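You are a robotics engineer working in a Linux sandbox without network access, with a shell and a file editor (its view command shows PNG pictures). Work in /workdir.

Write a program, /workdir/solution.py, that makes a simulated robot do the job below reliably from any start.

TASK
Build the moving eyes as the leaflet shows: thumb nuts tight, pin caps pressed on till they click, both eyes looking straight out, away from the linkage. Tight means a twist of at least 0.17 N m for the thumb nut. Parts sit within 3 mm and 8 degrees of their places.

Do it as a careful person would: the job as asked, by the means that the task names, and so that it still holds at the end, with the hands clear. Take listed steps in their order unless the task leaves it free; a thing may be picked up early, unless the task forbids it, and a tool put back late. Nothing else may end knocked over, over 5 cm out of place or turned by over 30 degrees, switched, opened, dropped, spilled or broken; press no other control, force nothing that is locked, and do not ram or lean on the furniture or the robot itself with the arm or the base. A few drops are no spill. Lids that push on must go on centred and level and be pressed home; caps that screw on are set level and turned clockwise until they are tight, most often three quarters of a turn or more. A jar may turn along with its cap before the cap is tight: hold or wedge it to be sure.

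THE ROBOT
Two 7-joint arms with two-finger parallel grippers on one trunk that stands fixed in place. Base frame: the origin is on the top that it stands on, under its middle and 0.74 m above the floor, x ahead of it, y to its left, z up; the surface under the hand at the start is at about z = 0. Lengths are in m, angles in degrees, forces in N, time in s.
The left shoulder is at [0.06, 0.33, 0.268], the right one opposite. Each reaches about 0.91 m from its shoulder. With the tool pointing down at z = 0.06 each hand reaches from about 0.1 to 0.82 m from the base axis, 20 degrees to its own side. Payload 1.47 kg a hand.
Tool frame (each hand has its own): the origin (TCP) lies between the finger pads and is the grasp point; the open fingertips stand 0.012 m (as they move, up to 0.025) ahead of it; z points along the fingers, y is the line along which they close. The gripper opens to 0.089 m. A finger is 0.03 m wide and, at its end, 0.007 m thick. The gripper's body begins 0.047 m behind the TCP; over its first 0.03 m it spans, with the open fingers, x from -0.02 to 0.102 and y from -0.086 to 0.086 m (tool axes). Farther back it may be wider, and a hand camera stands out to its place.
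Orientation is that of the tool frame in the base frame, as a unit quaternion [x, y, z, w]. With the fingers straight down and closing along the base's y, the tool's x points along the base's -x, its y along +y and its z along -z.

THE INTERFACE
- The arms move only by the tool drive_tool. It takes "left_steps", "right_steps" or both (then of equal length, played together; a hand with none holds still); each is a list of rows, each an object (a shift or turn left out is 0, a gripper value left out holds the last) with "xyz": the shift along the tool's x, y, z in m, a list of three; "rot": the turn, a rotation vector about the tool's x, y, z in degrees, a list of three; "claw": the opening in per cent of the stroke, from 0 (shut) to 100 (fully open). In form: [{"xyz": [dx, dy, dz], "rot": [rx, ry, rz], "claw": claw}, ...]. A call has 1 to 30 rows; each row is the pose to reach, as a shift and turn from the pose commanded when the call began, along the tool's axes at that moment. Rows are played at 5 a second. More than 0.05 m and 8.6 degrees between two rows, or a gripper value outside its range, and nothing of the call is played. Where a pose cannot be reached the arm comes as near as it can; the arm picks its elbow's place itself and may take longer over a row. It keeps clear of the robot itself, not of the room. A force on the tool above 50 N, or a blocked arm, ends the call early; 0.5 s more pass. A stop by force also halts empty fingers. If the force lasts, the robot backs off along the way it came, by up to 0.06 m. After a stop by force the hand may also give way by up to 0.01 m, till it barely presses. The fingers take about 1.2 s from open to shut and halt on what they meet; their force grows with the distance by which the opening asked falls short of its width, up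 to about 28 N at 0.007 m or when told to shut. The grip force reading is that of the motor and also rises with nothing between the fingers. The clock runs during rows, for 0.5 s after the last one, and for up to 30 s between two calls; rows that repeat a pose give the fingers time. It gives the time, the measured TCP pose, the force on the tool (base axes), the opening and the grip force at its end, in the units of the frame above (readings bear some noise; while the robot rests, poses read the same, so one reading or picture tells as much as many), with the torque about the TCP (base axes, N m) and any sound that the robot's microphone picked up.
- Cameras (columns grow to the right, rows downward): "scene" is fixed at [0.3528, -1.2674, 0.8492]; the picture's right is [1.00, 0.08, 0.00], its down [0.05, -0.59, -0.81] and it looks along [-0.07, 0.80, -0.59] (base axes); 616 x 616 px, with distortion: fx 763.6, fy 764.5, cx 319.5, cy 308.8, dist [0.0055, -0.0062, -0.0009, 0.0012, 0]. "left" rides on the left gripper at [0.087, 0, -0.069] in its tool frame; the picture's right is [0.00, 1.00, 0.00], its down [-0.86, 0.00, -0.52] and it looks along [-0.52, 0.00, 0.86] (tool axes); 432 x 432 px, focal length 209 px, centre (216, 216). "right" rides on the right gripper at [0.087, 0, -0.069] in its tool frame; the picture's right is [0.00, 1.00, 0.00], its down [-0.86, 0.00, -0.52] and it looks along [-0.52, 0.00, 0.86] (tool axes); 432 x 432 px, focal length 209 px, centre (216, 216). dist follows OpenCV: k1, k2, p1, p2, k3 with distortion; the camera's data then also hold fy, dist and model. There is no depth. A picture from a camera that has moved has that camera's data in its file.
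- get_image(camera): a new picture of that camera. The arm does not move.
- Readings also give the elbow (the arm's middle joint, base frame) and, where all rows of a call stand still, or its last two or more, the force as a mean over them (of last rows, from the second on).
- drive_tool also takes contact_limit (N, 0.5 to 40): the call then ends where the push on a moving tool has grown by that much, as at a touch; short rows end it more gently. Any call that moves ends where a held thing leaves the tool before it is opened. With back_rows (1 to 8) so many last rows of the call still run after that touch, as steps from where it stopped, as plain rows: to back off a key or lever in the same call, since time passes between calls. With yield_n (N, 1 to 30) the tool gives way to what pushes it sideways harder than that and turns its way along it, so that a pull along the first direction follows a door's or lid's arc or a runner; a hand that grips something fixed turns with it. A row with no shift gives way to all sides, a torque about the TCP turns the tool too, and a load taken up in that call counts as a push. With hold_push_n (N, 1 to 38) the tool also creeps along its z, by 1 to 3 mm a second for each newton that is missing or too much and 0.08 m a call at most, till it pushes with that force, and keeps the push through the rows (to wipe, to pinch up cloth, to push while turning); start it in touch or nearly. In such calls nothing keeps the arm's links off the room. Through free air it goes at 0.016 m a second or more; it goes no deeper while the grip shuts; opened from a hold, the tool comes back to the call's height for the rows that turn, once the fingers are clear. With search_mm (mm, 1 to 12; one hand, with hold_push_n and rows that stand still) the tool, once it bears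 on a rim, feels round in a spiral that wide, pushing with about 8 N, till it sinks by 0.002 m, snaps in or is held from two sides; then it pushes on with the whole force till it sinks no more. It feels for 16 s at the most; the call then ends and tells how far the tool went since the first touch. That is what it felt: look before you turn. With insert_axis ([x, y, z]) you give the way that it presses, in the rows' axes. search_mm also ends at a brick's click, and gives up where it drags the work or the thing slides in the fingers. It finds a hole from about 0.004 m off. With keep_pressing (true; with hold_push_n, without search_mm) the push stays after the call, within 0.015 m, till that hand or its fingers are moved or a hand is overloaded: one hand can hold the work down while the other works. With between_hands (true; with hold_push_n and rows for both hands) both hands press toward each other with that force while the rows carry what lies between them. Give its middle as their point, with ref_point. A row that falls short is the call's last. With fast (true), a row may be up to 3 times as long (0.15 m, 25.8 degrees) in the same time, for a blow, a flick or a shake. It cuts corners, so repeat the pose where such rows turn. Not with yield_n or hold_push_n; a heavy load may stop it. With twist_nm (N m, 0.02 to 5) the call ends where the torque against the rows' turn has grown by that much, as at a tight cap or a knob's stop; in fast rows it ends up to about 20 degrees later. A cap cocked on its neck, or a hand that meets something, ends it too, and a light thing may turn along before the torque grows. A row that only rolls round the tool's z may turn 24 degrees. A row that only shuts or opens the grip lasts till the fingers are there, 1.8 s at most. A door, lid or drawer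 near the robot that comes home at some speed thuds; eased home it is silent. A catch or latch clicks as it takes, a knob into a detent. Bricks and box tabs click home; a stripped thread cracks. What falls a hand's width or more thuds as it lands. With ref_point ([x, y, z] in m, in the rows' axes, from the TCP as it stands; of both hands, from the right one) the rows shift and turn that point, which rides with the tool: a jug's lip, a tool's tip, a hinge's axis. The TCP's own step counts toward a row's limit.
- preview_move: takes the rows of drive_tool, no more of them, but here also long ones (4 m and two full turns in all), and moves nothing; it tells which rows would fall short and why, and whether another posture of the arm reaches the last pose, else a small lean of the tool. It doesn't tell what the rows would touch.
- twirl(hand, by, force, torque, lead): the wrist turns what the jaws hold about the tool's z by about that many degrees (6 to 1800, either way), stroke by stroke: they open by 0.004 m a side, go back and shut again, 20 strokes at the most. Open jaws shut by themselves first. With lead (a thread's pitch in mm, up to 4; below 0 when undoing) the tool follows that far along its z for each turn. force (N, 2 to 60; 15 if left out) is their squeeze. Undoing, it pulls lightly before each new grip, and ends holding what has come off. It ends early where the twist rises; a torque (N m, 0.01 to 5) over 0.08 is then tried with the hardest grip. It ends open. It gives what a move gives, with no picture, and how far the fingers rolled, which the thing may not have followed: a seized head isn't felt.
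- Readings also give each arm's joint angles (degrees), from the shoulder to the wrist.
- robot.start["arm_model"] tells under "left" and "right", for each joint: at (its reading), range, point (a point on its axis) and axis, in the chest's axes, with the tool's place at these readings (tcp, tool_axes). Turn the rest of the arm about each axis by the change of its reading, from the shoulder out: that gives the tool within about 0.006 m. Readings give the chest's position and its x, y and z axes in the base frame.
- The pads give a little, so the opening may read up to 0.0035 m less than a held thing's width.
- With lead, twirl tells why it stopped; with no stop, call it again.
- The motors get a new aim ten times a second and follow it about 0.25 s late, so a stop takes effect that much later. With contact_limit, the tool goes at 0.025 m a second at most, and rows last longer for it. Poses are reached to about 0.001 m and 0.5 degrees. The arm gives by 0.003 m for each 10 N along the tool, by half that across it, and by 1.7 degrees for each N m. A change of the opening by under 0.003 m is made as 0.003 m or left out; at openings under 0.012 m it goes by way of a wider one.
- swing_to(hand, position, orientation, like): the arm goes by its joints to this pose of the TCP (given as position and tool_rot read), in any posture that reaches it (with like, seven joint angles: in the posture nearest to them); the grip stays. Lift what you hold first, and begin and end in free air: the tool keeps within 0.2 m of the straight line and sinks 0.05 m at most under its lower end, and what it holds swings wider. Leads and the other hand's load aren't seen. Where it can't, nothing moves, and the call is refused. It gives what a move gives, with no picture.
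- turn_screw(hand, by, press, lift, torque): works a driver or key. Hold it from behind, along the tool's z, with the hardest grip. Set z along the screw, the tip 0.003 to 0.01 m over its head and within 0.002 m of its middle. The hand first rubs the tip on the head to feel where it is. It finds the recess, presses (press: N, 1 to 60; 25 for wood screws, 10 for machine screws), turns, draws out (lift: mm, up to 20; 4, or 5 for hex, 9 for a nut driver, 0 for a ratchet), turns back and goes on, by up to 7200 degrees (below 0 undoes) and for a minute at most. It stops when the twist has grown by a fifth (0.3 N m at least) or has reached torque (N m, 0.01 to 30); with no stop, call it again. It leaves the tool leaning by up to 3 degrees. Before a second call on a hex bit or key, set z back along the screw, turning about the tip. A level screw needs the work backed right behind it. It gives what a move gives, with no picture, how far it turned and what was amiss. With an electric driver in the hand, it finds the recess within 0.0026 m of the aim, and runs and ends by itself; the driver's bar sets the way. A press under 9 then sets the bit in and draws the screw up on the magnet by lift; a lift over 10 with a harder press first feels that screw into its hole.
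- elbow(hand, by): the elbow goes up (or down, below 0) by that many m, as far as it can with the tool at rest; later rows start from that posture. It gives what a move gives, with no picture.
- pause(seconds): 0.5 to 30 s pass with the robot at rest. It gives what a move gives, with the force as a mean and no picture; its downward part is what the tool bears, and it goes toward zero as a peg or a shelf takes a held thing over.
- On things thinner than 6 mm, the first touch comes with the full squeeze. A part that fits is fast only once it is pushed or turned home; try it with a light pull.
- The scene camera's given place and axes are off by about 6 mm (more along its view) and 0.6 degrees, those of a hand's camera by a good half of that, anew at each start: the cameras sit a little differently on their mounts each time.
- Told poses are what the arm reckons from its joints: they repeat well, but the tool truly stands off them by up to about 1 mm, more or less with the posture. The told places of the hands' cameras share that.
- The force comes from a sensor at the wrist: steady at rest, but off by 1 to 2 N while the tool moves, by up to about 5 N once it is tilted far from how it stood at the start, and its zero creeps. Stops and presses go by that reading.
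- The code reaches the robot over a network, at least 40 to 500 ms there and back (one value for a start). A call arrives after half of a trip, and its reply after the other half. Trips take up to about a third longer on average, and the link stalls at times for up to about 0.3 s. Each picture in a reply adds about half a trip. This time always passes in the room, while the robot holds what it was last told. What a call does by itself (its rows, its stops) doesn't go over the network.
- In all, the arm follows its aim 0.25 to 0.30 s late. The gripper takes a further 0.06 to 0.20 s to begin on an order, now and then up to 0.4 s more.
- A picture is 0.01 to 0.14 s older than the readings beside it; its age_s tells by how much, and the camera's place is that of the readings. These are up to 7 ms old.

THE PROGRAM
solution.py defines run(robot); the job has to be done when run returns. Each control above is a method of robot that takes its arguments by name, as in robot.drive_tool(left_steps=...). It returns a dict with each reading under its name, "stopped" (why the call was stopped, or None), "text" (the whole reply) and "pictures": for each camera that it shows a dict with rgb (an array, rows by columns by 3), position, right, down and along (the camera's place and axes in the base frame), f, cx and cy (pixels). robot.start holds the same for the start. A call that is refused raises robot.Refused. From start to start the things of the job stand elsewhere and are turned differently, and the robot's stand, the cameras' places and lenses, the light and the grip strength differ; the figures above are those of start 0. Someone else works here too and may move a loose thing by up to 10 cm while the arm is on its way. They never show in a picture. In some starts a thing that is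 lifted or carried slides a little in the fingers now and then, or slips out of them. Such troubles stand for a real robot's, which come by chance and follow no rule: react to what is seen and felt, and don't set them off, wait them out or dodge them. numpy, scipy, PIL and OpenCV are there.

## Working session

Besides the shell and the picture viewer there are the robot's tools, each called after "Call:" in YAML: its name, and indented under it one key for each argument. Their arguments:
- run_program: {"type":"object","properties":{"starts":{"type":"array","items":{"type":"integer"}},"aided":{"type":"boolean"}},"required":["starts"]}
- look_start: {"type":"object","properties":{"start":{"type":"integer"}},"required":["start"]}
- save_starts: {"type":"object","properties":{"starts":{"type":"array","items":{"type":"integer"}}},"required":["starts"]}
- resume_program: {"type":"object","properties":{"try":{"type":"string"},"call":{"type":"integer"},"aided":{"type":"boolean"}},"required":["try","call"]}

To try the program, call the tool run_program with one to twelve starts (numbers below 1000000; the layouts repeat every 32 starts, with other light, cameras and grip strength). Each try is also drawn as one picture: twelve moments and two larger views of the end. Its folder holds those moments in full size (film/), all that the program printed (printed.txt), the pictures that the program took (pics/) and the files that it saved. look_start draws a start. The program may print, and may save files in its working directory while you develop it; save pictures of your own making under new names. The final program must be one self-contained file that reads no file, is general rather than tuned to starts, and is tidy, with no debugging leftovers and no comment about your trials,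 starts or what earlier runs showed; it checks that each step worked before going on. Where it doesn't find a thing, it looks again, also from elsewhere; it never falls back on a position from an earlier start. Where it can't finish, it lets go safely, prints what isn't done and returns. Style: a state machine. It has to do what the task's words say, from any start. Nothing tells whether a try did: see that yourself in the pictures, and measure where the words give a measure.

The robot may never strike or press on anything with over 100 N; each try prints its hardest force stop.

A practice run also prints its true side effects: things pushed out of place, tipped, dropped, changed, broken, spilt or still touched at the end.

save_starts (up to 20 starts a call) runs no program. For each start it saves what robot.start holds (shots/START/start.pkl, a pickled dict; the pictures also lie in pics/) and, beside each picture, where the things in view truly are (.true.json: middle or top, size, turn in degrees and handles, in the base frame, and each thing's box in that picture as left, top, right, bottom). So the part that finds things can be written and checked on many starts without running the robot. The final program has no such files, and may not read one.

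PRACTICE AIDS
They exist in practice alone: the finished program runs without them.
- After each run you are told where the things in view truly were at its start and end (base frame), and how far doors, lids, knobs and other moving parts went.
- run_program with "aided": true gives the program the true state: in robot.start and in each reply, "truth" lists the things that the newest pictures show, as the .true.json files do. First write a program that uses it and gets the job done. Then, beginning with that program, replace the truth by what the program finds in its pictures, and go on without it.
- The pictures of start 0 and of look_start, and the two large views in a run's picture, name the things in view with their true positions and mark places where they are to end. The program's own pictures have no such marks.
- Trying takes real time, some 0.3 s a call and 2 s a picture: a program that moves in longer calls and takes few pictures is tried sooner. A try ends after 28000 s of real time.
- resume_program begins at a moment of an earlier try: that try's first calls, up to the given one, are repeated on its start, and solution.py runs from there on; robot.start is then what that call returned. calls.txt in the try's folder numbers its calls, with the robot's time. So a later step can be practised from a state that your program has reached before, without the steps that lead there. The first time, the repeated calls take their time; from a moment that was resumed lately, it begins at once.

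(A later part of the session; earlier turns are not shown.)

```bash
cd /workdir && cat src/l_plan.py src/la_rescue.py
```

```text
# ---------------------------------------------------------------- choosing grasps and viewpoints

PICK_OPENING, RELEASE_OPENING, SQUEEZE = 12 * MM, 8 * MM, 8 * MM
APPROACH = 0.075
MOST_LEAN_AT_SEAT = 22
LEANS = ((0,), (12, -12, 22, -22), (33, -33, 45, -45))
SKEWS = (0, 20, -20, 35, -35)
INSETS = (0, 9)
LEAST_SCORE = 0.004


def grasp_pose(kind, hold, turn, lean, inset):
    """The tool's pose in a part's frame. At turn 0 the camera is on its -x side; leaning pads take it near their low corner."""
    from_corner = 14 - 0.3 * abs(lean) + inset
    tips = max(kind.tips * (abs(lean) <= MOST_LEAN_AT_SEAT), 1.8 + from_corner * abs(math.sin(math.radians(lean))))
    aside = (16 - from_corner) * np.sign(lean)
    return downward(hold * MM, 0, tips * MM, turn) @ turned(y=lean) @ flat(aside * MM, 0, -finger_reach(kind.width * MM))


def rolled(T, degrees):
    """Tool poses from T on, rolled by up to so many degrees."""
    return [T @ turned(z=roll) for roll in range(0, degrees + 1, 30)]


def finger_gap(T, width, things):
    """The least gap between a hand and some (shape, pose)s, also where a pin points at a finger's face."""
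    fingers = finger_shape(round(width / MM))
    pins = [fingers.distance(carry(inverse(T) @ place, shape.corners)).min()
            for shape, place in things if isinstance(shape, Shape)]
    return min([hand_gap(T, width, things)] + pins)


@dataclasses.dataclass(eq=False)
class Move:
    """How a part is taken, and how it is turned at its place or on which free spot it is set down."""
    score: float
    part: Part
    hand: str
    hold: float
    turn: float
    lean: float
    skew: float = 0.0       # the fingers come down askew by so much and turn the part as they shut
    inset: float = 0.0      # leaning pads take it so much farther from their low corner
    seat_turn: float = 0.0
    spot: np.ndarray = None
    rest = np.eye(4)

    @property
    def grasp(self):
        return grasp_pose(self.part.kind, self.hold, self.turn, self.lean, self.inset)

    @property
    def pick(self):
        """The tool's pose in the base frame as the fingers begin to shut."""
        return self.part.pose @ grasp_pose(self.part.kind, self.hold, self.turn + self.skew, self.lean, self.inset)

    @property
    def width(self):
        return self.part.kind.width * MM

    @property
    def opening(self):
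        return self.width + 0.7 * abs(self.skew) * MM + PICK_OPENING


class Planner:
    """Chooses the hand, the grasp and, where one grasp cannot do both ends, a spot to change it."""

    def __init__(self, mover, bench):
        self.mover, self.bench = mover, bench
        self.failures = []

    def prospect(self, hand, T):
        """From 1 down to 0 at a pose in which this hand has already failed."""
        gaps = [apart(T, U) for failed, U in self.failures if failed == hand]
        return math.prod(1 - math.exp(-(distance / 0.04) ** 2) * (0.4 + 0.6 * math.exp(-(angle / 40) ** 2)) for distance, angle in gaps)

    def comfort(self, hand, T, width, things, wanted, above=None):
        """How well a hand fits in at a pose that it comes down to: from 1 down to 0, and 0 where it does not."""
        above = raised(T, APPROACH) if above is None else above
        checks = (lambda: (carry(T, hand_points(round(width / MM)))[:, 2].min() + 0.3 * MM) / MM,
                  lambda: self.mover.ease(hand, above, T), lambda: (hand_gap(T, width, self.bench.room) - MM) / 0.02,
                  lambda: (finger_gap(T, width, things) - 0.5 * MM) / wanted,
                  lambda: (min(hand_gap(U, width, self.bench.room) for U in between(T, above, 0.04)) - MM) / 0.02)
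        least = 1.0
        for check in checks:
            least = min(least, check())
            if least <= 0:
                return 0.0
        return least * self.prospect(hand, T)

    def at_table(self, move):
        """The comfort of taking a part where it lies."""
        things = self.bench.around(but=move.part) + self.bench.assembly()
        return self.comfort(move.hand, move.pick, move.opening, things, 0.01, backed(move.pick, APPROACH))

    def at_seat(self, move, seat):
        """The comfort of fitting a part; a nut needs room for the strokes of the wrist as well."""
        kind = move.part.kind
        T = raised(seat, (min(kind.proud, 2) + 3.5) * MM) @ turned(z=move.seat_turn) @ move.grasp
        if abs(move.lean) > MOST_LEAN_AT_SEAT * (kind is not NUT) or move.hold not in kind.holds or move.inset:
            return 0.0
        if kind is EYE and abs(wrap(move.turn - 180)) > 60:
            return 0.0
        if kind is NUT:
            return self.stroke(move.hand, T)[0]
        return self.comfort(move.hand, T, kind.width * MM + RELEASE_OPENING, self.bench.around(but=move.part) + self.bench.assembly(), 0.003)

    def stroke(self, hand, T, joints=None):
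        """The comfort and the length in degrees of the best stroke round a nut from a pose, in any posture or in the given one."""
        options, room = [(0.0, 60)], 1.0
        for length in range(0, 151, 30):
            poses = rolled(T, length)
            room = min(room, self.comfort(hand, poses[-1], NUT.width * MM + PICK_OPENING, self.bench.around(), 0.003))
            ease = self.mover.ease(hand, raised(T, APPROACH), *poses) if joints is None else self.mover.ease_from(hand, joints, poses)
            if min(room, ease) <= 0:
                break
            if length >= 60:
                options.append((min(room, ease) * length / 150, length))
        return max(options)

    def work(self, hand, T, kind):
        """The poses that the hand goes through as it fits a part at a pose."""
        return rolled(T, self.stroke(hand, T)[1] if kind is NUT else 0)

    def grasps(self, part, leans, awkward=False):
        """The moves by which a part can be taken, the best first; if awkward, also askew, by its ends or by its top."""
        kind, moves = part.kind, []
        turns, holds, skews, insets = range(0, 360, 15 if kind.round else 180), kind.holds, SKEWS[:1], INSETS[:1]
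        if awkward and kind.round:
            insets = INSETS
        elif awkward:
            end = round(kind.shape.corners[:, 0].max() / MM) - 15
            holds, skews = (*holds, end, -end), SKEWS
        for hand, *style in itertools.product(HANDS, holds, turns, leans, skews, insets):
            move = Move(0.0, part, hand, *style)
            move.score = self.at_table(move) * (1 - abs(move.lean) / 60) * (1 - abs(move.skew) / 48) * (1 - move.inset / 20)
            if move.score > LEAST_SCORE:
                moves.append(move)
        return sorted(moves, key=lambda move: -move.score)

    def direct(self, grasps, seat, known):
        """The best of these grasps that also fits the part, or None; known keeps the comforts at the seat."""
        best = None
        for grasp, seat_turn in ((grasp, turn) for grasp in grasps for turn in grasp.part.kind.like):
            if best and grasp.score < best.score:
                break
            move = dataclasses.replace(grasp, seat_turn=seat_turn)
            key = move.hand, move.lean, move.inset, move.hold * (-1 if seat_turn == 180 else 1), (move.turn + seat_turn) % 360
            if key not in known:
                known[key] = self.at_seat(move, seat)
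            move.score = min(move.score, known[key]) * (1 - self.awkwardness(move, seat))
            if known[key] > 0.03 and (best is None or move.score > best.score):
                best = move
        return best

    def awkwardness(self, move, seat):
        """A small cost for a wrist that is far turned, and for an iris that looks away from the camera."""
        shoulder = self.mover.rig.arms[move.hand]
        rolls = [wrap(yaw_of(T @ move.grasp) - shoulder.polar(T[:3, 3])[1])
                 for T in (move.part.pose, seat @ turned(z=move.seat_turn))]
        rolls = [wrap(roll - 180) for roll in rolls]
        cost = (abs(rolls[0]) + abs(rolls[1]) + abs(rolls[0] - rolls[1])) / 4000
        return cost + (abs(wrap(move.turn - 180)) / 300 if move.part.kind is EYE else 0.0)

    def free_spots(self, hands, near):
        """Bare spots with room around them that these hands reach well, the best first."""
        bench, cells = self.bench, self.bench.relief.cells[::2, ::2]
        bare = ndimage.distance_transform_edt(bench.relief.bare)[::2, ::2] * Relief.STEP
        cells, bare = cells[bare > 0.03], bare[bare > 0.03]
        room = np.min([shape.distance(carry(inverse(T), cells + UP * 5 * MM)) for shape, T in bench.clutter() + bench.room], axis=0)
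        radii = {hand: np.linalg.norm(cells[:, :2] - arm.shoulder[:2], axis=1) for hand, arm in self.mover.rig.arms.items()}
        reach = np.min([0.22 - abs(radii[hand] - 0.48) for hand in hands] + [radii[hand] - 0.2 for hand in HANDS] + [cells[:, 0] - 0.1], axis=0)
        scores = np.minimum(np.minimum(room, bare + 0.02), np.minimum(reach + 0.02, 0.085)) - 0.05 * np.linalg.norm(cells - near, axis=1)
        spots = []
        for cell in cells[np.argsort(-np.where((room > 0.035) & (reach > 0), scores, -1))][:((room > 0.035) & (reach > 0)).sum()]:
            if len(spots) < 6 and all(np.linalg.norm(cell - spot) > 0.07 for spot in spots):
                spots.append(cell)
        return spots

    def set_down(self, move, spot, yaw):
        """The move that leaves the part on a spot, scored by how well it goes there."""
        place = flat(*spot[:2], 0, yaw) @ move.rest
        things = self.bench.clutter() + self.bench.room
        outline = carry(place, move.part.kind.shape.corners) + UP * 5 * MM
        gap = min(shape.distance(carry(inverse(T), outline)).min() for shape, T in things if T is not move.part.pose)
        comfort = self.comfort(move.hand, place @ move.grasp, move.opening, self.bench.around(but=move.part) + self.bench.assembly(), 0.01)
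        return dataclasses.replace(move, spot=place, score=min(move.score, comfort, gap / 0.025))

    def relay(self, grasps, seat, known, leans):
        """The best move that sets a part down where a second grasp can fit it, or None."""
        firsts = [move for hand in HANDS for move in [move for move in grasps if move.hand == hand][:1]]
        best = None
        for first, hands in ((first, {first.hand, hand}) for first in firsts for hand in HANDS):
            for spot in self.free_spots(hands, first.part.pose[:3, 3])[:3]:
                for move in sorted((self.set_down(first, spot, yaw) for yaw in range(0, 360, 30)), key=lambda move: -move.score):
                    if move.score < (1.15 * best.score if best else LEAST_SCORE):
                        break
                    there = dataclasses.replace(first.part, pose=move.spot)
                    onward = self.direct(self.grasps(there, leans), seat, known)
                    if onward and (best is None or min(move.score, onward.score) > best.score):
                        best = dataclasses.replace(move, score=min(move.score, onward.score))
                    if first.part.kind.like is ANY_TURN:
                        break
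                if best and best.score > 0.7 * first.score:
                    return best
        return best

    def choose(self, step):
        """The best move toward a step, or None. Plain grasps are weighed first, and awkward ones only at need."""
        seat, known = self.bench.plate @ self.bench.seat(step), {}
        parts = sorted((part for part in self.bench.loose if part.kind is step.kind), key=lambda part: -part.trust)
        grasps, moves = {part: [] for part in parts}, []
        for leans in LEANS[:2]:
            for part in parts:
                grasps[part] = sorted(grasps[part] + self.grasps(part, leans), key=lambda move: -move.score)
                moves += filter(None, [self.direct(grasps[part], seat, known)])
                if any(move.score > 0.45 and move.part.merit > 0.5 for move in moves):
                    return max(moves, key=lambda move: move.score + move.part.trust)
        for part in parts:
            if not grasps[part] or grasps[part][0].score < 0.4:
                grasps[part] = self.grasps(part, sum(LEANS, ()), awkward=True)
                moves += filter(None, [self.direct(grasps[part], seat, known)])
            relay = self.relay(grasps[part], seat, known, LEANS[0]) or self.relay(grasps[part], seat, known, LEANS[1])
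            if relay:
                moves.append(dataclasses.replace(relay, score=0.6 * relay.score))
        return max(moves, key=lambda move: move.score, default=None)


class Scout:
    """Chooses where a camera should look next: at what was seen least, and where a part went missing."""

    def __init__(self, mover, bench):
        self.mover, self.bench = mover, bench
        cells = table_grid(0.03, -0.02, 0.86, -0.72, 0.72).reshape(-1, 3)
        behind = carry(inverse(bench.floor), cells)[:, 1]
        reach = np.min([np.linalg.norm(cells[:, :2] - arm.shoulder[:2], axis=1) for arm in mover.rig.arms.values()], axis=0)
        self.cells = cells[(behind < 0.09) & (behind > -0.55) & (reach > 0.09) & (reach < 0.78)]
        self.wanted = np.ones(len(self.cells))
        self.stations = [station for hand in HANDS for station in self.stations_of(hand)]

    def in_sight(self, camera, spheres):
        """Which cells lie well within the picture from a camera pose, near and not behind the spheres."""
        x, y, z = carry(inverse(camera), self.cells).T
        across, down = abs(x) / np.maximum(z, 1e-3), y / np.maximum(z, 1e-3)
        rays = self.cells - camera[:3, 3]
        distances, offsets = np.linalg.norm(rays, axis=1), spheres[:, :3] - camera[:3, 3]
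        along = rays / distances[:, None] @ offsets.T
        behind = ((offsets ** 2).sum(1) - along ** 2 < (spheres[:, 3] + 0.01) ** 2) & (along > 0) & (along < distances[:, None])
        framed = (across < 0.92) & (down > -0.92) & ((down < 0.15) | ((down < 0.55) & (across < 0.3)))
        return framed & (distances < 0.5) & ~behind.any(1)

    def stations_of(self, hand):
        """Yields (hand, pose, cells in sight) for high poses all over an arm's reach."""
        arm = self.mover.rig.arms[hand]
        for radius, bearing, roll in itertools.product((0.3, 0.43, 0.56), range(-90, 91, 20), (45, 110, 180, 250, 315)):
            T = flat(*arm.shoulder[:2], 0, bearing) @ downward(radius, 0, 0.29, roll)
            if hand_gap(T, STROKE, self.bench.room) > 0.025 and self.mover.ease(hand, T) > 0.4:
                spheres = np.vstack([self.mover.rivals[hand], links(arm.spheres(self.mover.posture(hand, T)[1]), last=4)])
                yield hand, T, self.in_sight(T @ NOMINAL_MOUNT, spheres)

    def close_ups(self, point):
        """(hand, pose, line of sight, worth) for the poses that show a point from near by."""
        things, options = self.bench.clutter(), []
        for hand, yaw, (back, height) in itertools.product(HANDS, range(0, 360, 30), ((0.04, 0.12), (0.07, 0.17), (0.15, 0.2), (-0.15, 0.17))):
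            T = flat(*point[:2], 0, yaw) @ downward(-back, 0, height)
            if hand_gap(T, STROKE, self.bench.room + things) > 0.02 and (ease := self.mover.ease(hand, T)) > 0.15:
                options.append((hand, T, unit(point - (T @ NOMINAL_MOUNT)[:3, 3]), min(ease, 0.5) - height - 0.5 * abs(back)))
        return options

    def note(self, view):
        seen = self.in_sight(view.camera, view.robot)
        seen[seen] = view.unhidden(self.cells[seen], self.bench.room + self.bench.assembly())
        self.wanted[seen] *= 0.01

    def doubt(self, point, radius):
        """Asks for new looks around a point."""
        self.wanted = np.maximum(self.wanted, 3 * np.exp(-(np.linalg.norm(self.cells[:, :2] - point[:2], axis=1) / radius) ** 2))

    def next_station(self, least=0.0):
        """Takes the most telling station off the list; None if none would show so many wanted cells."""
        weights = self.wanted * ~np.any([shape.distance(carry(inverse(T), self.cells + UP * MM)) < 0
                                         for shape, T in self.bench.room + self.bench.assembly()[:1]], axis=0)
        if self.bench.plate is not None:
            weights = weights * np.clip((0.75 - np.linalg.norm(self.cells - self.bench.plate[:3, 3], axis=1)) / 0.25, 0.02, 1)
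        gains = [weights[seen].sum() for _, _, seen in self.stations]
        if not gains or max(gains) <= least:
            return None
        worths = [(gain > least) * gain * (0.4 if self.mover.parked(hand) else 1) for gain, (hand, _, _) in zip(gains, self.stations)]
        hand, T, seen = self.stations.pop(int(np.argmax(worths)))
        self.wanted[seen] *= 0.6
        return hand, T


# ---------------------------------------------------------------- standing a fallen part up

@dataclasses.dataclass(eq=False)
class Rescue:
    """How a part that lies anyhow is taken, and in which pose it is let go."""
    score: float
    part: Part
    pick: np.ndarray
    width: float
    rest: np.ndarray        # its pose over the spot as it is let go
    hand: str = None
    spot: np.ndarray = None

    @property
    def grasp(self):
        return inverse(self.part.pose) @ self.pick

    @property
    def opening(self):
        return self.width + RELEASE_OPENING


def pinches(part):
    """Yields the nearly level lines along which a part can be pinched, with its width there and the points that bear."""
    kind, up = part.kind, part.pose[2, :3]
    body = np.vstack([solid.corners for solid in kind.shape.solids[:2 if kind is MOTOR else 1]])
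    low, high = body.min(0), body.max(0)
    ticks = [np.linspace(a + MM, b - MM, round((b - a) / (2 * MM))) for a, b in zip(low, high)]
    options = [(axis, high[k] - low[k], itertools.product(*ticks[:k], [(low[k] + high[k]) / 2], *ticks[k + 1:]))
               for k, axis in enumerate(np.eye(3))]
    if kind.round:
        waist = [kind.shape.solids[0].centre] if kind is EYE else [UP * z for z in ticks[2]]
        angles = math.atan2(up[0], -up[1]) + np.radians(np.arange(0, 180, 20))
        options = [(np.array([math.cos(a), math.sin(a), 0]), kind.width * MM, waist) for a in angles] + options[2:] * (kind is SPACER)
    for axis, width, points in options:
        if abs(axis @ up) < (0.3 if kind.round else 0.6) and width < STROKE - RELEASE_OPENING:
            yield part.pose[:3, :3] @ axis, width, carry(part.pose, list(points))


def clutches(line, width, points, hand, floor):
    """Yields tool poses that shut along a line on these points and keep the hand over a level, each with how firm it holds."""
    reach, anchors = finger_reach(width), []
    for point in sorted(points, key=lambda point: np.linalg.norm(point - points.mean(0))):
        if all(np.linalg.norm(point - anchor) > 0.3 * np.ptp(points, axis=0).max() for anchor in anchors):
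            anchors.append(point)
    down = unit(line * line[2] - UP)
    for y, lean, anchor, aside, depth in itertools.product((line, -line), (-42, *range(-30, 71, 10)), anchors, (-12, -7, 0, 7, 12), (2, 5, 9)):
        T = pose(anchor, np.c_[np.cross(y, down), y, down]) @ turned(y=lean) @ flat(aside * MM, 0, depth * MM - reach)
        T = raised(T, max(0.0, floor + 1.5 * MM - carry(T, hand)[:, 2].min()))
        x, _, z = carry(inverse(T), points).T
        inside = np.sort(np.minimum(0.015 - abs(x), reach - z))[-3:]
        yield T, np.clip(inside.mean() / (4 * MM), 0, 1) ** 0.5 * (1 - abs(x.mean()) / 0.2)


def landings(part, line):
    """Turns that bring a part toward upright before it is let go, and for each what it is worth once the part has settled."""
    corners = carry(pose(axes=part.pose[:3, :3]), part.kind.shape.corners - part.kind.middle)
    aside = unit(np.cross(line, UP))
    axes = [unit(np.cross(part.pose[:3, 2], UP) + 1e-6 * line)] if tilt_of(part.pose) < 160 else [line, -line, aside, -aside]
    turns, worths = [], []
    for axis in axes:
        angles = tilt_of(part.pose) % 3 + np.arange(-30, 151, 3)
        R = Rotation.from_rotvec(np.outer(angles, axis), degrees=True).as_matrix()
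        heights = np.pad(-(R[:, 2] @ corners.T).min(1), 1, constant_values=1.0)
        rests = np.arange(len(angles))
        for _ in angles:
            rests += np.argmin([heights[rests + 1], heights[rests], heights[rests + 2]], axis=0).choose([0, -1, 1])
        tilts = np.degrees(np.arccos(np.clip(R[rests, 2] @ part.pose[:3, 2], -1, 1)))
        gained = tilt_of(part.pose) - tilts
        worth = np.where(tilts < 10, 1.0, np.where(gained > 40, 0.02 if part.kind is EYE else 0.5, 0.02 * (gained > -10)))
        turns.append(R)
        worth = np.mean([ndimage.minimum_filter1d(worth, size) for size in (3, 5, 7, 9)], axis=0)
        worths.append(worth * np.clip(1 - abs(angles - angles[rests]) / 80, 0, 1))
    turns = np.vstack(turns)
    return turns, np.concatenate(worths), (turns[:, 2] @ corners.T).min(1)


def rescues(part):
    """The ways to take a part and let it go low over the table, judged by the hand's own shape alone; the best first."""
    middle, options = carry(part.pose, part.kind.middle), []
    for line, width, points in pinches(part):
        hand = hand_points(round((width + RELEASE_OPENING) / MM))
        hand = hand[ConvexHull(hand).vertices]
        turns, worths, feet = landings(part, line)
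        for T, firmness in clutches(line, width, points, hand, max(0.0, carry(part.pose, part.kind.shape.corners)[:, 2].min())):
            if firmness > 0.6:
                falls = np.maximum(feet - (turns[:, 2] @ (carry(T, hand) - middle).T).min(1) + 1.5 * MM, 0)
                leans = np.degrees(np.arccos(np.clip(-turns[:, 2] @ T[:3, 2], -1, 1)))
                scores = worths * np.exp(-falls / 0.014) * (falls < 0.025) * (leans < 75) * (1 - leans / 200)
                k = scores.argmax()
                rest = pose(UP * (falls[k] - feet[k]), turns[k] @ part.pose[:3, :3]) @ pose(-part.kind.middle)
                options.append(Rescue(scores[k] * firmness * (1 - (180 - tilt_of(T)) / 200), part, T, width, rest))
    return sorted((option for option in options if option.score > 0.01), key=lambda option: -option.score)


def plan_rescue(planner, part):
    """The best rescue that an arm can make among the things that stand around, or None."""
    bench, best = planner.bench, None
    things = bench.around(but=part) + bench.assembly()
    spots = {hand: planner.free_spots([hand], part.pose[:3, 3])[:4] for hand in HANDS}
    for option in rescues(part)[:2500]:
        if best and option.score < 1.2 * best.score:
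            break
        room = (finger_gap(option.pick, option.opening, things + [(part.kind.shape, part.pose)]) - 0.5 * MM) / (2 * MM)
        if option.score * min(room, 1.0) <= (1.1 * best.score if best else 0.0):
            continue
        for hand in HANDS:
            comfort = planner.comfort(hand, option.pick, option.opening, [], MM, backed(option.pick, APPROACH))
            move = dataclasses.replace(option, hand=hand, score=min(room, comfort))
            for spot, yaw in itertools.product(spots[hand], range(0, 360, 45)):
                if option.score * math.sqrt(move.score) <= (1.1 * best.score if best else 0.0):
                    break
                found = planner.set_down(move, spot, yaw)
                found.score = option.score * math.sqrt(max(found.score, 0.0))
                if found.score > (best.score if best else 0.0):
                    best = found
    return best
```

```bash
cd /workdir && cat src/ka_stray.py; cat ev.py err.py rec.py
```

```text
# ---------------------------------------------------------------- parts that lie anyhow

VOXEL = 1.5 * MM


def surfaces(view, things):
    """Per pixel, the depth of the nearest known surface and the number of its face; the table is face 0."""
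    rays = view.rays(pixel_grid(view))
    depth, faces, count = view.eye[2] / np.maximum(-rays[..., 2], 1e-3), np.zeros(rays.shape[:2], int), 1
    for shape, T in things:
        for solid in shape.solids:
            where = view.cover(Shape([solid]), T, 1)
            speed = rays[where] @ T[:3, :3] @ solid.planes[:, :3].T + 1e-12
            when = (solid.planes[:, 3] - solid.planes[:, :3] @ carry(inverse(T), view.eye)) / speed
            entries = np.where(speed < 0, when, 0)
            hit = entries.max(1) < np.minimum(np.where(speed > 0, when, np.inf).min(1), depth[where])
            where[where] = hit
            depth[where], faces[where] = entries.max(1)[hit], count + entries.argmax(1)[hit] * isinstance(solid, Prism)
            count += len(solid.planes)
    return depth, faces


class Clues:
    """What a view tells of a missing part, per pixel: 1 where it seems to lie, -1 where it does not, else 0."""

    def __init__(self, view, kind, tint, things):
        self.view = view
        self.depth, faces = surfaces(view, things)
        labels = np.where(view.blocked, faces.max() + 1, faces)
        present, labels, areas = np.unique(labels, return_inverse=True, return_counts=True)
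        labels = labels.reshape(faces.shape)
        usual = np.array([ndimage.median(view.colour[..., k], labels, range(len(present))) for k in range(3)]).T
        odd = view.colour - usual[labels]
        size = 2 * min(round(1.5 * kind.width * MM * view.f / view.eye[2]) + 6, 70) + 1
        odd -= (cv2.medianBlur(np.clip(odd * 80 + 128, 0, 255).astype(np.uint8), size) - 127.5) / 80
        tints = view.colour[..., 1:] - tint
        tints /= np.maximum(np.linalg.norm(tints, axis=2, keepdims=True) / 0.3, 1)
        alike = paint_misfit(kind, np.dstack([np.minimum(odd[..., 0], 0.4), tints])) < 0.06
        stands_out = np.linalg.norm(odd * [1, 1.6, 1.6], axis=2) > 0.15
        seam = ndimage.maximum_filter(faces, 3) != ndimage.minimum_filter(faces, 3)
        unsure = alike & (seam | (areas[labels] < 2500)) & (np.linalg.norm(usual[labels][..., 1:] - view.colour[..., 1:], axis=2) < 0.1)
        self.map = np.where(alike & stands_out, np.where(unsure, 0.3, 1), np.where(unsure | stands_out, -0.3, -1)).astype(np.float32)
        self.map[view.blocked] = 0

    def at(self, points):
        """The clue for each point of a grid in space; 0 where it is hidden."""
        local = carry(inverse(self.view.camera), points)
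        pixels = self.view.pixels(local)
        seen = self.view.inside(pixels) & (local[..., 2] < self.view.sample(self.depth.astype(np.float32), pixels) + 2 * MM)
        return self.view.sample(self.map, pixels) * seen


@functools.lru_cache(maxsize=None)
def skin(kind):
    """Points a little under the surface of a part's painted body, about its middle."""
    low, high = kind.shape.corners.min(0), kind.shape.corners.max(0)
    points = np.random.default_rng(0).uniform(low, high, (30000, 3))
    points = points[points[:, 0] < 8 * MM] if kind is MOTOR else points
    return points[abs(kind.shape.distance(points) + 1.2 * MM) < 0.4 * MM][:120] - kind.middle


def attitudes(kind):
    """Rotation matrices for all the ways in which a part may lie."""
    if kind.round:
        angles = [(yaw, tilt, spin) for tilt in range(0, 181, 15) for spin in (range(0, 360, 45) if len(kind.like) == 1 else (0,))
                  for yaw in np.linspace(0, 360, max(1, round(24 * math.sin(math.radians(tilt)))), endpoint=False)]
        return Rotation.from_euler("ZYZ", angles, degrees=True).as_matrix()
    angles = itertools.product(range(0, 360 // len(kind.like), 10), range(-45, 46, 9), range(0, 360, 30))
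    return Rotation.from_euler("ZYX", list(angles), degrees=True).as_matrix()


def nestle(volume, origin, kind, start):
    """Shifts the part, in each of its attitudes, to where it best fills a volume of clues; returns poses and scores."""
    axes = attitudes(kind)
    offsets = (skin(kind) @ axes.transpose(0, 2, 1) / VOXEL).astype(np.float32)
    places = np.tile((start - origin) / VOXEL, (len(axes), 1))

    def filled(places):
        index = np.clip(np.rint(places[:, None] + offsets).astype(int), 0, np.array(volume.shape) - 1)
        return volume[index[..., 0], index[..., 1], index[..., 2]].mean(1)

    scores = filled(places)
    for length, way in itertools.product((4, 4, 2, 2, 1, 1, 0.5), np.vstack([np.eye(3), -np.eye(3)])):
        tried = filled(places + length * way)
        places[tried > scores] += length * way
        scores = np.maximum(scores, tried)
    return [pose(origin + place * VOXEL, R) @ pose(-kind.middle) for place, R in zip(places, axes)], scores


def agreement(views, shape, T, things, reach):
    """The length of a shape's edges that the views show within so many pixels, less half of the rest."""
    total = 0.0
    for view in views:
        samples = visible_edges(view, shape, T, things)
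        if len(samples):
            offsets, clear, _, _, weights = match_edges(view, samples, T, reach)
            total += weights @ (1.5 * clear * np.exp(-(offsets / (0.8 * reach)) ** 2) - 0.5)
    return total


def look_alikes(kind, T):
    """The poses that have much the same outline as this one."""
    spins = range(0, 360, 10 if kind.round and len(kind.like) == 1 else 180)
    return [T @ pose(kind.middle) @ turned(x=flip) @ turned(z=spin) @ pose(-kind.middle) for flip in (0, 180) for spin in spins]


def locate(clues, kind, point, things):
    """The part near a point that best explains views from several sides, in whatever pose; or None."""
    origin, views = point * [1, 1, 0] - [0.09, 0.09, 3 * VOXEL], [clue.view for clue in clues]
    grid = origin + np.moveaxis(np.mgrid[:120, :120, :68], 0, -1) * VOXEL
    things = [(shape, T) for shape, T in things if shape.distance(carry(inverse(T), [point]))[0] < 0.2]
    votes = np.array([clue.at(grid) for clue in clues])
    volume = (votes.mean(0) + votes.min(0)) / 2
    for shape, T in things:
        volume[volume > -0.5] -= 2 * (shape.distance(carry(inverse(T), grid[volume > -0.5])) < -MM)
    volume = ndimage.gaussian_filter(np.where(grid[..., 2] < 0, -1, np.maximum(volume, -1)), 0.7)
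    dense, found = ndimage.gaussian_filter(np.maximum(volume, -0.3), 0.25 * kind.width * MM / VOXEL), []

    def best_fit(poses, count):
        poses = sorted(poses, key=lambda T: -agreement(views, kind.shape, T, things, 3))[:count]
        fits = [fit(views, kind.shape, T, spread(3, 3, 3, 8, 8, 8), things) for T in poses]
        return max(fits, key=lambda result: agreement(views, kind.shape, result[0], things, 1.5))

    for _ in range(3):
        near = np.linalg.norm(grid - grid[np.unravel_index(dense.argmax(), dense.shape)], axis=-1) < 1.6 * kind.radius
        if dense.max() < 0.05 or not (volume[near] > 0.2).any():
            break
        dense[near] = -1
        poses, scores = nestle(volume, origin, kind, grid[near & (volume > 0.2)].mean(0))
        order = np.argsort(-scores)[:1500 if kind is EYE else 150]
        T, _ = best_fit([poses[k] for k in order if scores[k] > scores.max() - 0.2], 14)
        T, support = best_fit(look_alikes(kind, T), 4)
        if kind in (STRAP, SPACER, LINK) and tilt_of(T) > 90:
            T = T @ flat(z=kind.height) @ turned(x=180)
        points = carry(T, skin(kind) + kind.middle)
        filled = ndimage.map_coordinates(volume, ((points - origin) / VOXEL).T, order=1, mode="nearest").mean()
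        sunk = np.min([points[:, 2], *(shape.distance(carry(inverse(U), points)) for shape, U in things)], axis=0) < -MM
        found.append(Part(kind, T, support * (0.6 + 0.4 * filled) * (1 - 3 * sunk.mean())))
    return max(found, key=lambda part: part.merit, default=None)


class Hunt:
    """The search for a part that fell or is not among those that stand upright on the table."""

    def __init__(self, bench, kind, origin):
        self.bench, self.kind, self.origin = bench, kind, origin * [1, 1, 0]
        self.sound = [part.pose for part in bench.loose if part.kind is kind]
        self.places = [(0.05, self.origin)]
        self.places += [(0.08, carry(bench.plate, (x, 0, 0))) for x in (-0.055, 0.055)]
        self.examined = []
        self.found, self.rounds = None, 0

    def known(self):
        """All that is not the missing part, as (shape, pose)s."""
        loose = [part for part in self.bench.loose
                 if part.kind is not self.kind or any(apart(part.pose, T)[0] < 0.01 for T in self.sound)]
        return self.bench.room + self.bench.assembly() + [(part.kind.shape, part.pose) for part in loose]

    def note(self, view):
        """Enters the patches on the table that have the part's paint and size."""
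        hidden = np.any([view.blocked] + [view.cover(*thing, 3) for thing in self.known()], axis=0)
        scene = Scene(view, self.bench.tints[view.hand], self.bench.floor, hidden)
        for mask, points in scene.patches():
            size = np.ptp(points, axis=0).max() / self.kind.radius
            if paint_misfit(self.kind, scene.contrast[mask].mean(0)) < 0.075 and 1 < size < 4.5:
                self.places.append((0.0, points.mean(0)))

    def next_place(self):
        """The likeliest place that has not been examined, within a range that grows from round to round; or None."""
        self.rounds += 1
        options = [(doubt + np.linalg.norm(point - self.origin), point) for doubt, point in self.places
                   if all(np.linalg.norm(point - done) > 0.04 for done in self.examined)]
        cost, point = min(options, key=lambda option: option[0], default=(np.inf, None))
        if cost > 0.2 + 0.06 * self.rounds:
            return None
        self.examined.append(point)
        return point

    def examine(self, views, point):
        """Looks for the part near a point in views from several sides, and keeps the best find."""
        things = self.known()
        part = locate([Clues(view, self.kind, self.bench.tints[view.hand], things) for view in views], self.kind, point, things)
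        if part and part.merit > (self.found.merit if self.found else 0.33):
            self.found = part

    def sure(self):
        """Whether the best find will do; the longer nothing better turns up, the less it takes."""
        return self.found is not None and self.found.merit > 0.53 - 0.015 * self.rounds

    def hopeless(self):
        """Whether to stop; with another such part at hand, the job can go on sooner."""
        return self.rounds >= (8 if self.sound else 25)
import sys,re,pickle,glob
import numpy as np
d='runs/'+sys.argv[1]; pat=sys.argv[2] if len(sys.argv)>2 else '.'; full=len(sys.argv)>3
D=pickle.load(open(d+'/log.pkl','rb')); t=0;v0=0
for e in D['events']:
    if re.search(pat,e['tag']):
        m=e['snap'] and e['snap']['move']
        x=f" {m['hand'][0]} turn{m['turn']} lean{m['lean']} hold{m['hold']} st{m['seat_turn']} sc{m['score']:.2f} {m['pose'][:2,3].round(3)} {'' if m['spot'] is None else m['spot'][:2,3].round(2)}" if m and 'choose' in e['tag'] else ''
        print(f"{e['tag']} n{e['n0']}-{e['n']} v{v0}-{e['views']} real{e['real']:.0f} cpu{e['cpu']:.0f} dt{e['t']-t:.0f}{x}",e['out'] if not e['out'].startswith('State') else '')
        if full:
            for c in D['calls']:
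                if e['n0']<c[0]<=e['n'] and c[1] not in('get_image','preview_move'):
                    h='left' if 'left_steps' in c[2] or c[2].get('hand')=='left' else 'right'; r=c[3]
                    print('   ',c[0],c[1][:5],h[0],{k:(len(v) if 'steps' in k else v) for k,v in c[2].items() if k!='hand'},np.array(r[h+'_position']).round(4),'F',r[h+'_ft_force'],'w',r[h+'_grip_width'],r['stopped'] or '',r.get('heard',''))
    t=e['t']; v0=e['views']
import sys,re
from dev import *
d='runs/'+sys.argv[1]; V,D=load(d); pat=sys.argv[2]
KN={k.name:k for k in KINDS}
def after(i):
    # snapshot after view i was used
    for e in D['events']:
        if e['views']>i: return e['snap']
def nearest(v,kind,T):
    c=[t for t in v.truth or [] if NAMES.get(t['name']) is kind]
    if not c: return None
    t=min(c,key=lambda t:np.linalg.norm(np.array(t['centre'][:2])-T[:2,3])); return tpose(t)
def diff(A,B,per=360): return f"{(A[:3,3]-B[:3,3])*1000} {wrap(yaw_of(A)-yaw_of(B),per):.1f}"
np.set_printoptions(precision=1,suppress=True)
ims=[]
if __name__=='__main__':
  for v in V:
    if not re.search(pat,v.tag): continue
    s=after(v.index); out=f"{v.index} {v.tag} {v.hand[0]}"
    P=[tpose(t) for t in v.truth or [] if 'plate' in t['name']]
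    if P: out+=f" plate {diff(s['plate'],P[0])} tilt{tilt_of(s['plate']):.2f}"
    items=[(PLATE,s['plate'])]
    if s['in_hand'] is not None:
        k=KN[s['move']['kind']]; T=v.tool@s['in_hand']; U=nearest(v,k,T); items=[(k.shape,T)]+items
        if U is not None: out+=f" | held {diff(T,U,360/len(k.like))} inhand {s['in_hand'][:3,3]*1000}"
    for name,T in s['fitted'].items():
        st=[x for x in STEPS if x.name==name][0]; items.append((st.kind.shape,s['plate']@T))
        U=nearest(v,st.kind,s['plate']@T)
        if U is not None and (len(sys.argv)>3 and re.search(sys.argv[3],name)): out+=f" | {name} {diff(s['plate']@T,U,360/len(st.kind.like))}"
    print(out)
    im=overlay(v,items,s=4,crop='auto',size=400) if s['in_hand'] is not None else overlay(v,items,s=400/432)
    im=cv2.resize(im,(400,400)); cv2.putText(im,f'{v.index} {v.tag}',(4,390),0,0.55,(0,255,255),1); ims.append(im)
  cv2.imwrite('tmp/a.png',tile(ims[:15],5,1))

# ---- development recorder
import pickle as _pickle, time as _time, traceback as _tb
LOG=[]; TAG=['']; EXTRA={}; EVENTS=[]; JOB=[None]
np.set_printoptions(precision=4,suppress=True,linewidth=200)
_view_of=Rig.view_of
def _rec_view(self,hand,picture):
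    v=_view_of(self,hand,picture); j=JOB[0]
    LOG.append(dict(tag=TAG[0],hand=hand,pic=dict(picture),tool=v.tool,mount=v.mount,width=v.width,robot=v.robot,t=self.state['t'],truth=getattr(self.robot,'truth',None),n=getattr(self.robot,'n',0),before=_snap(j)))
    v.index=len(LOG)-1
    return v
Rig.view_of=_rec_view
def _snap(j):
    if j is None or j.bench is None: return None
    b=j.bench; m=j.move
    return dict(plate=b.plate,fitted={k:p.pose.copy() for k,p in b.fitted.items()},loose=[(p.kind.name,p.pose.copy(),p.merit,p.range) for p in b.loose],in_hand=j.in_hand,missing=j.missing and (j.missing.kind.name,j.missing.origin,list(j.missing.examined),j.missing.found and (j.missing.found.pose,j.missing.found.merit)),step=j.step and j.step.name,
        move=m and dict(kind=m.part.kind.name,pose=m.part.pose.copy(),hand=m.hand,**{a:getattr(m,a,None) for a in ('hold','turn','lean','seat_turn')},pick=m.pick,spot=m.spot,score=m.score),
        room=[(s.corners[:,0].min(),s.corners[:,0].max()) for s,_ in b.room[:-2]],mounts=dict(j.rig.mounts),tools={h:j.rig.tool(h) for h in HANDS})
class Proxy:
    def __init__(s,r):
        s._r=r; s.start=r.start; s.Refused=r.Refused; s.truth=r.start.get('truth'); s.n=0; s.calls=[]
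    def __getattr__(s,name):
        f=getattr(s._r,name)
        def g(**k):
            o=f(**k); s.n+=1
            if o.get('truth'): s.truth=o['truth']
            s.calls.append((s.n,name,k,{a:b for a,b in o.items() if a!='pictures'},TAG[0]))
            return o
        return g
def _wrap(name):
    f=getattr(Job,name)
    def g(self):
        TAG[0]=f"{STEPS.index(self.step) if self.step else 17}:{name}"; t0=_time.time(); c0=_time.process_time(); n0=self.rig.robot.n; out=None
        try:
            out=f(self); return out
        except Exception as e:
            out=repr(e); raise
        finally: EVENTS.append(dict(tag=TAG[0],out=str(out),n0=n0,n=self.rig.robot.n,real=_time.time()-t0,cpu=_time.process_time()-c0,t=self.rig.state['t'],views=len(LOG),snap=_snap(self)))
    setattr(Job,name,g)
for _s in State:
    if _s.name!='END': _wrap(_s.name.lower())
_print=print; PRINTS=[]
def print(*a):
    t=' '.join(map(str,a)); PRINTS.append((TAG[0],t))
    if not t.endswith('is in its place.') or ',' in t: _print(t[:150])
def run(robot):
    p=Proxy(robot); t0=_time.time()
    try:
        JOB[0]=Job(p); JOB[0].run()
    finally:
        j=JOB[0]
        if j and j.bench: EXTRA.update(floor=j.bench.floor,tints=j.bench.tints,clear=np.packbits(j.bench.relief.clear),bare=j.bench.relief.bare,gaps=j.bench.gaps)
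        _pickle.dump(dict(views=LOG,calls=p.calls,events=EVENTS,prints=PRINTS,start={k:v for k,v in robot.start.items() if k!='pictures'},extra=EXTRA),open('log.pkl','wb'))
        _print(f'real {_time.time()-t0:.0f}s robot {j.rig.state["t"]:.0f}s calls {p.n} pics {len(LOG)}')
```

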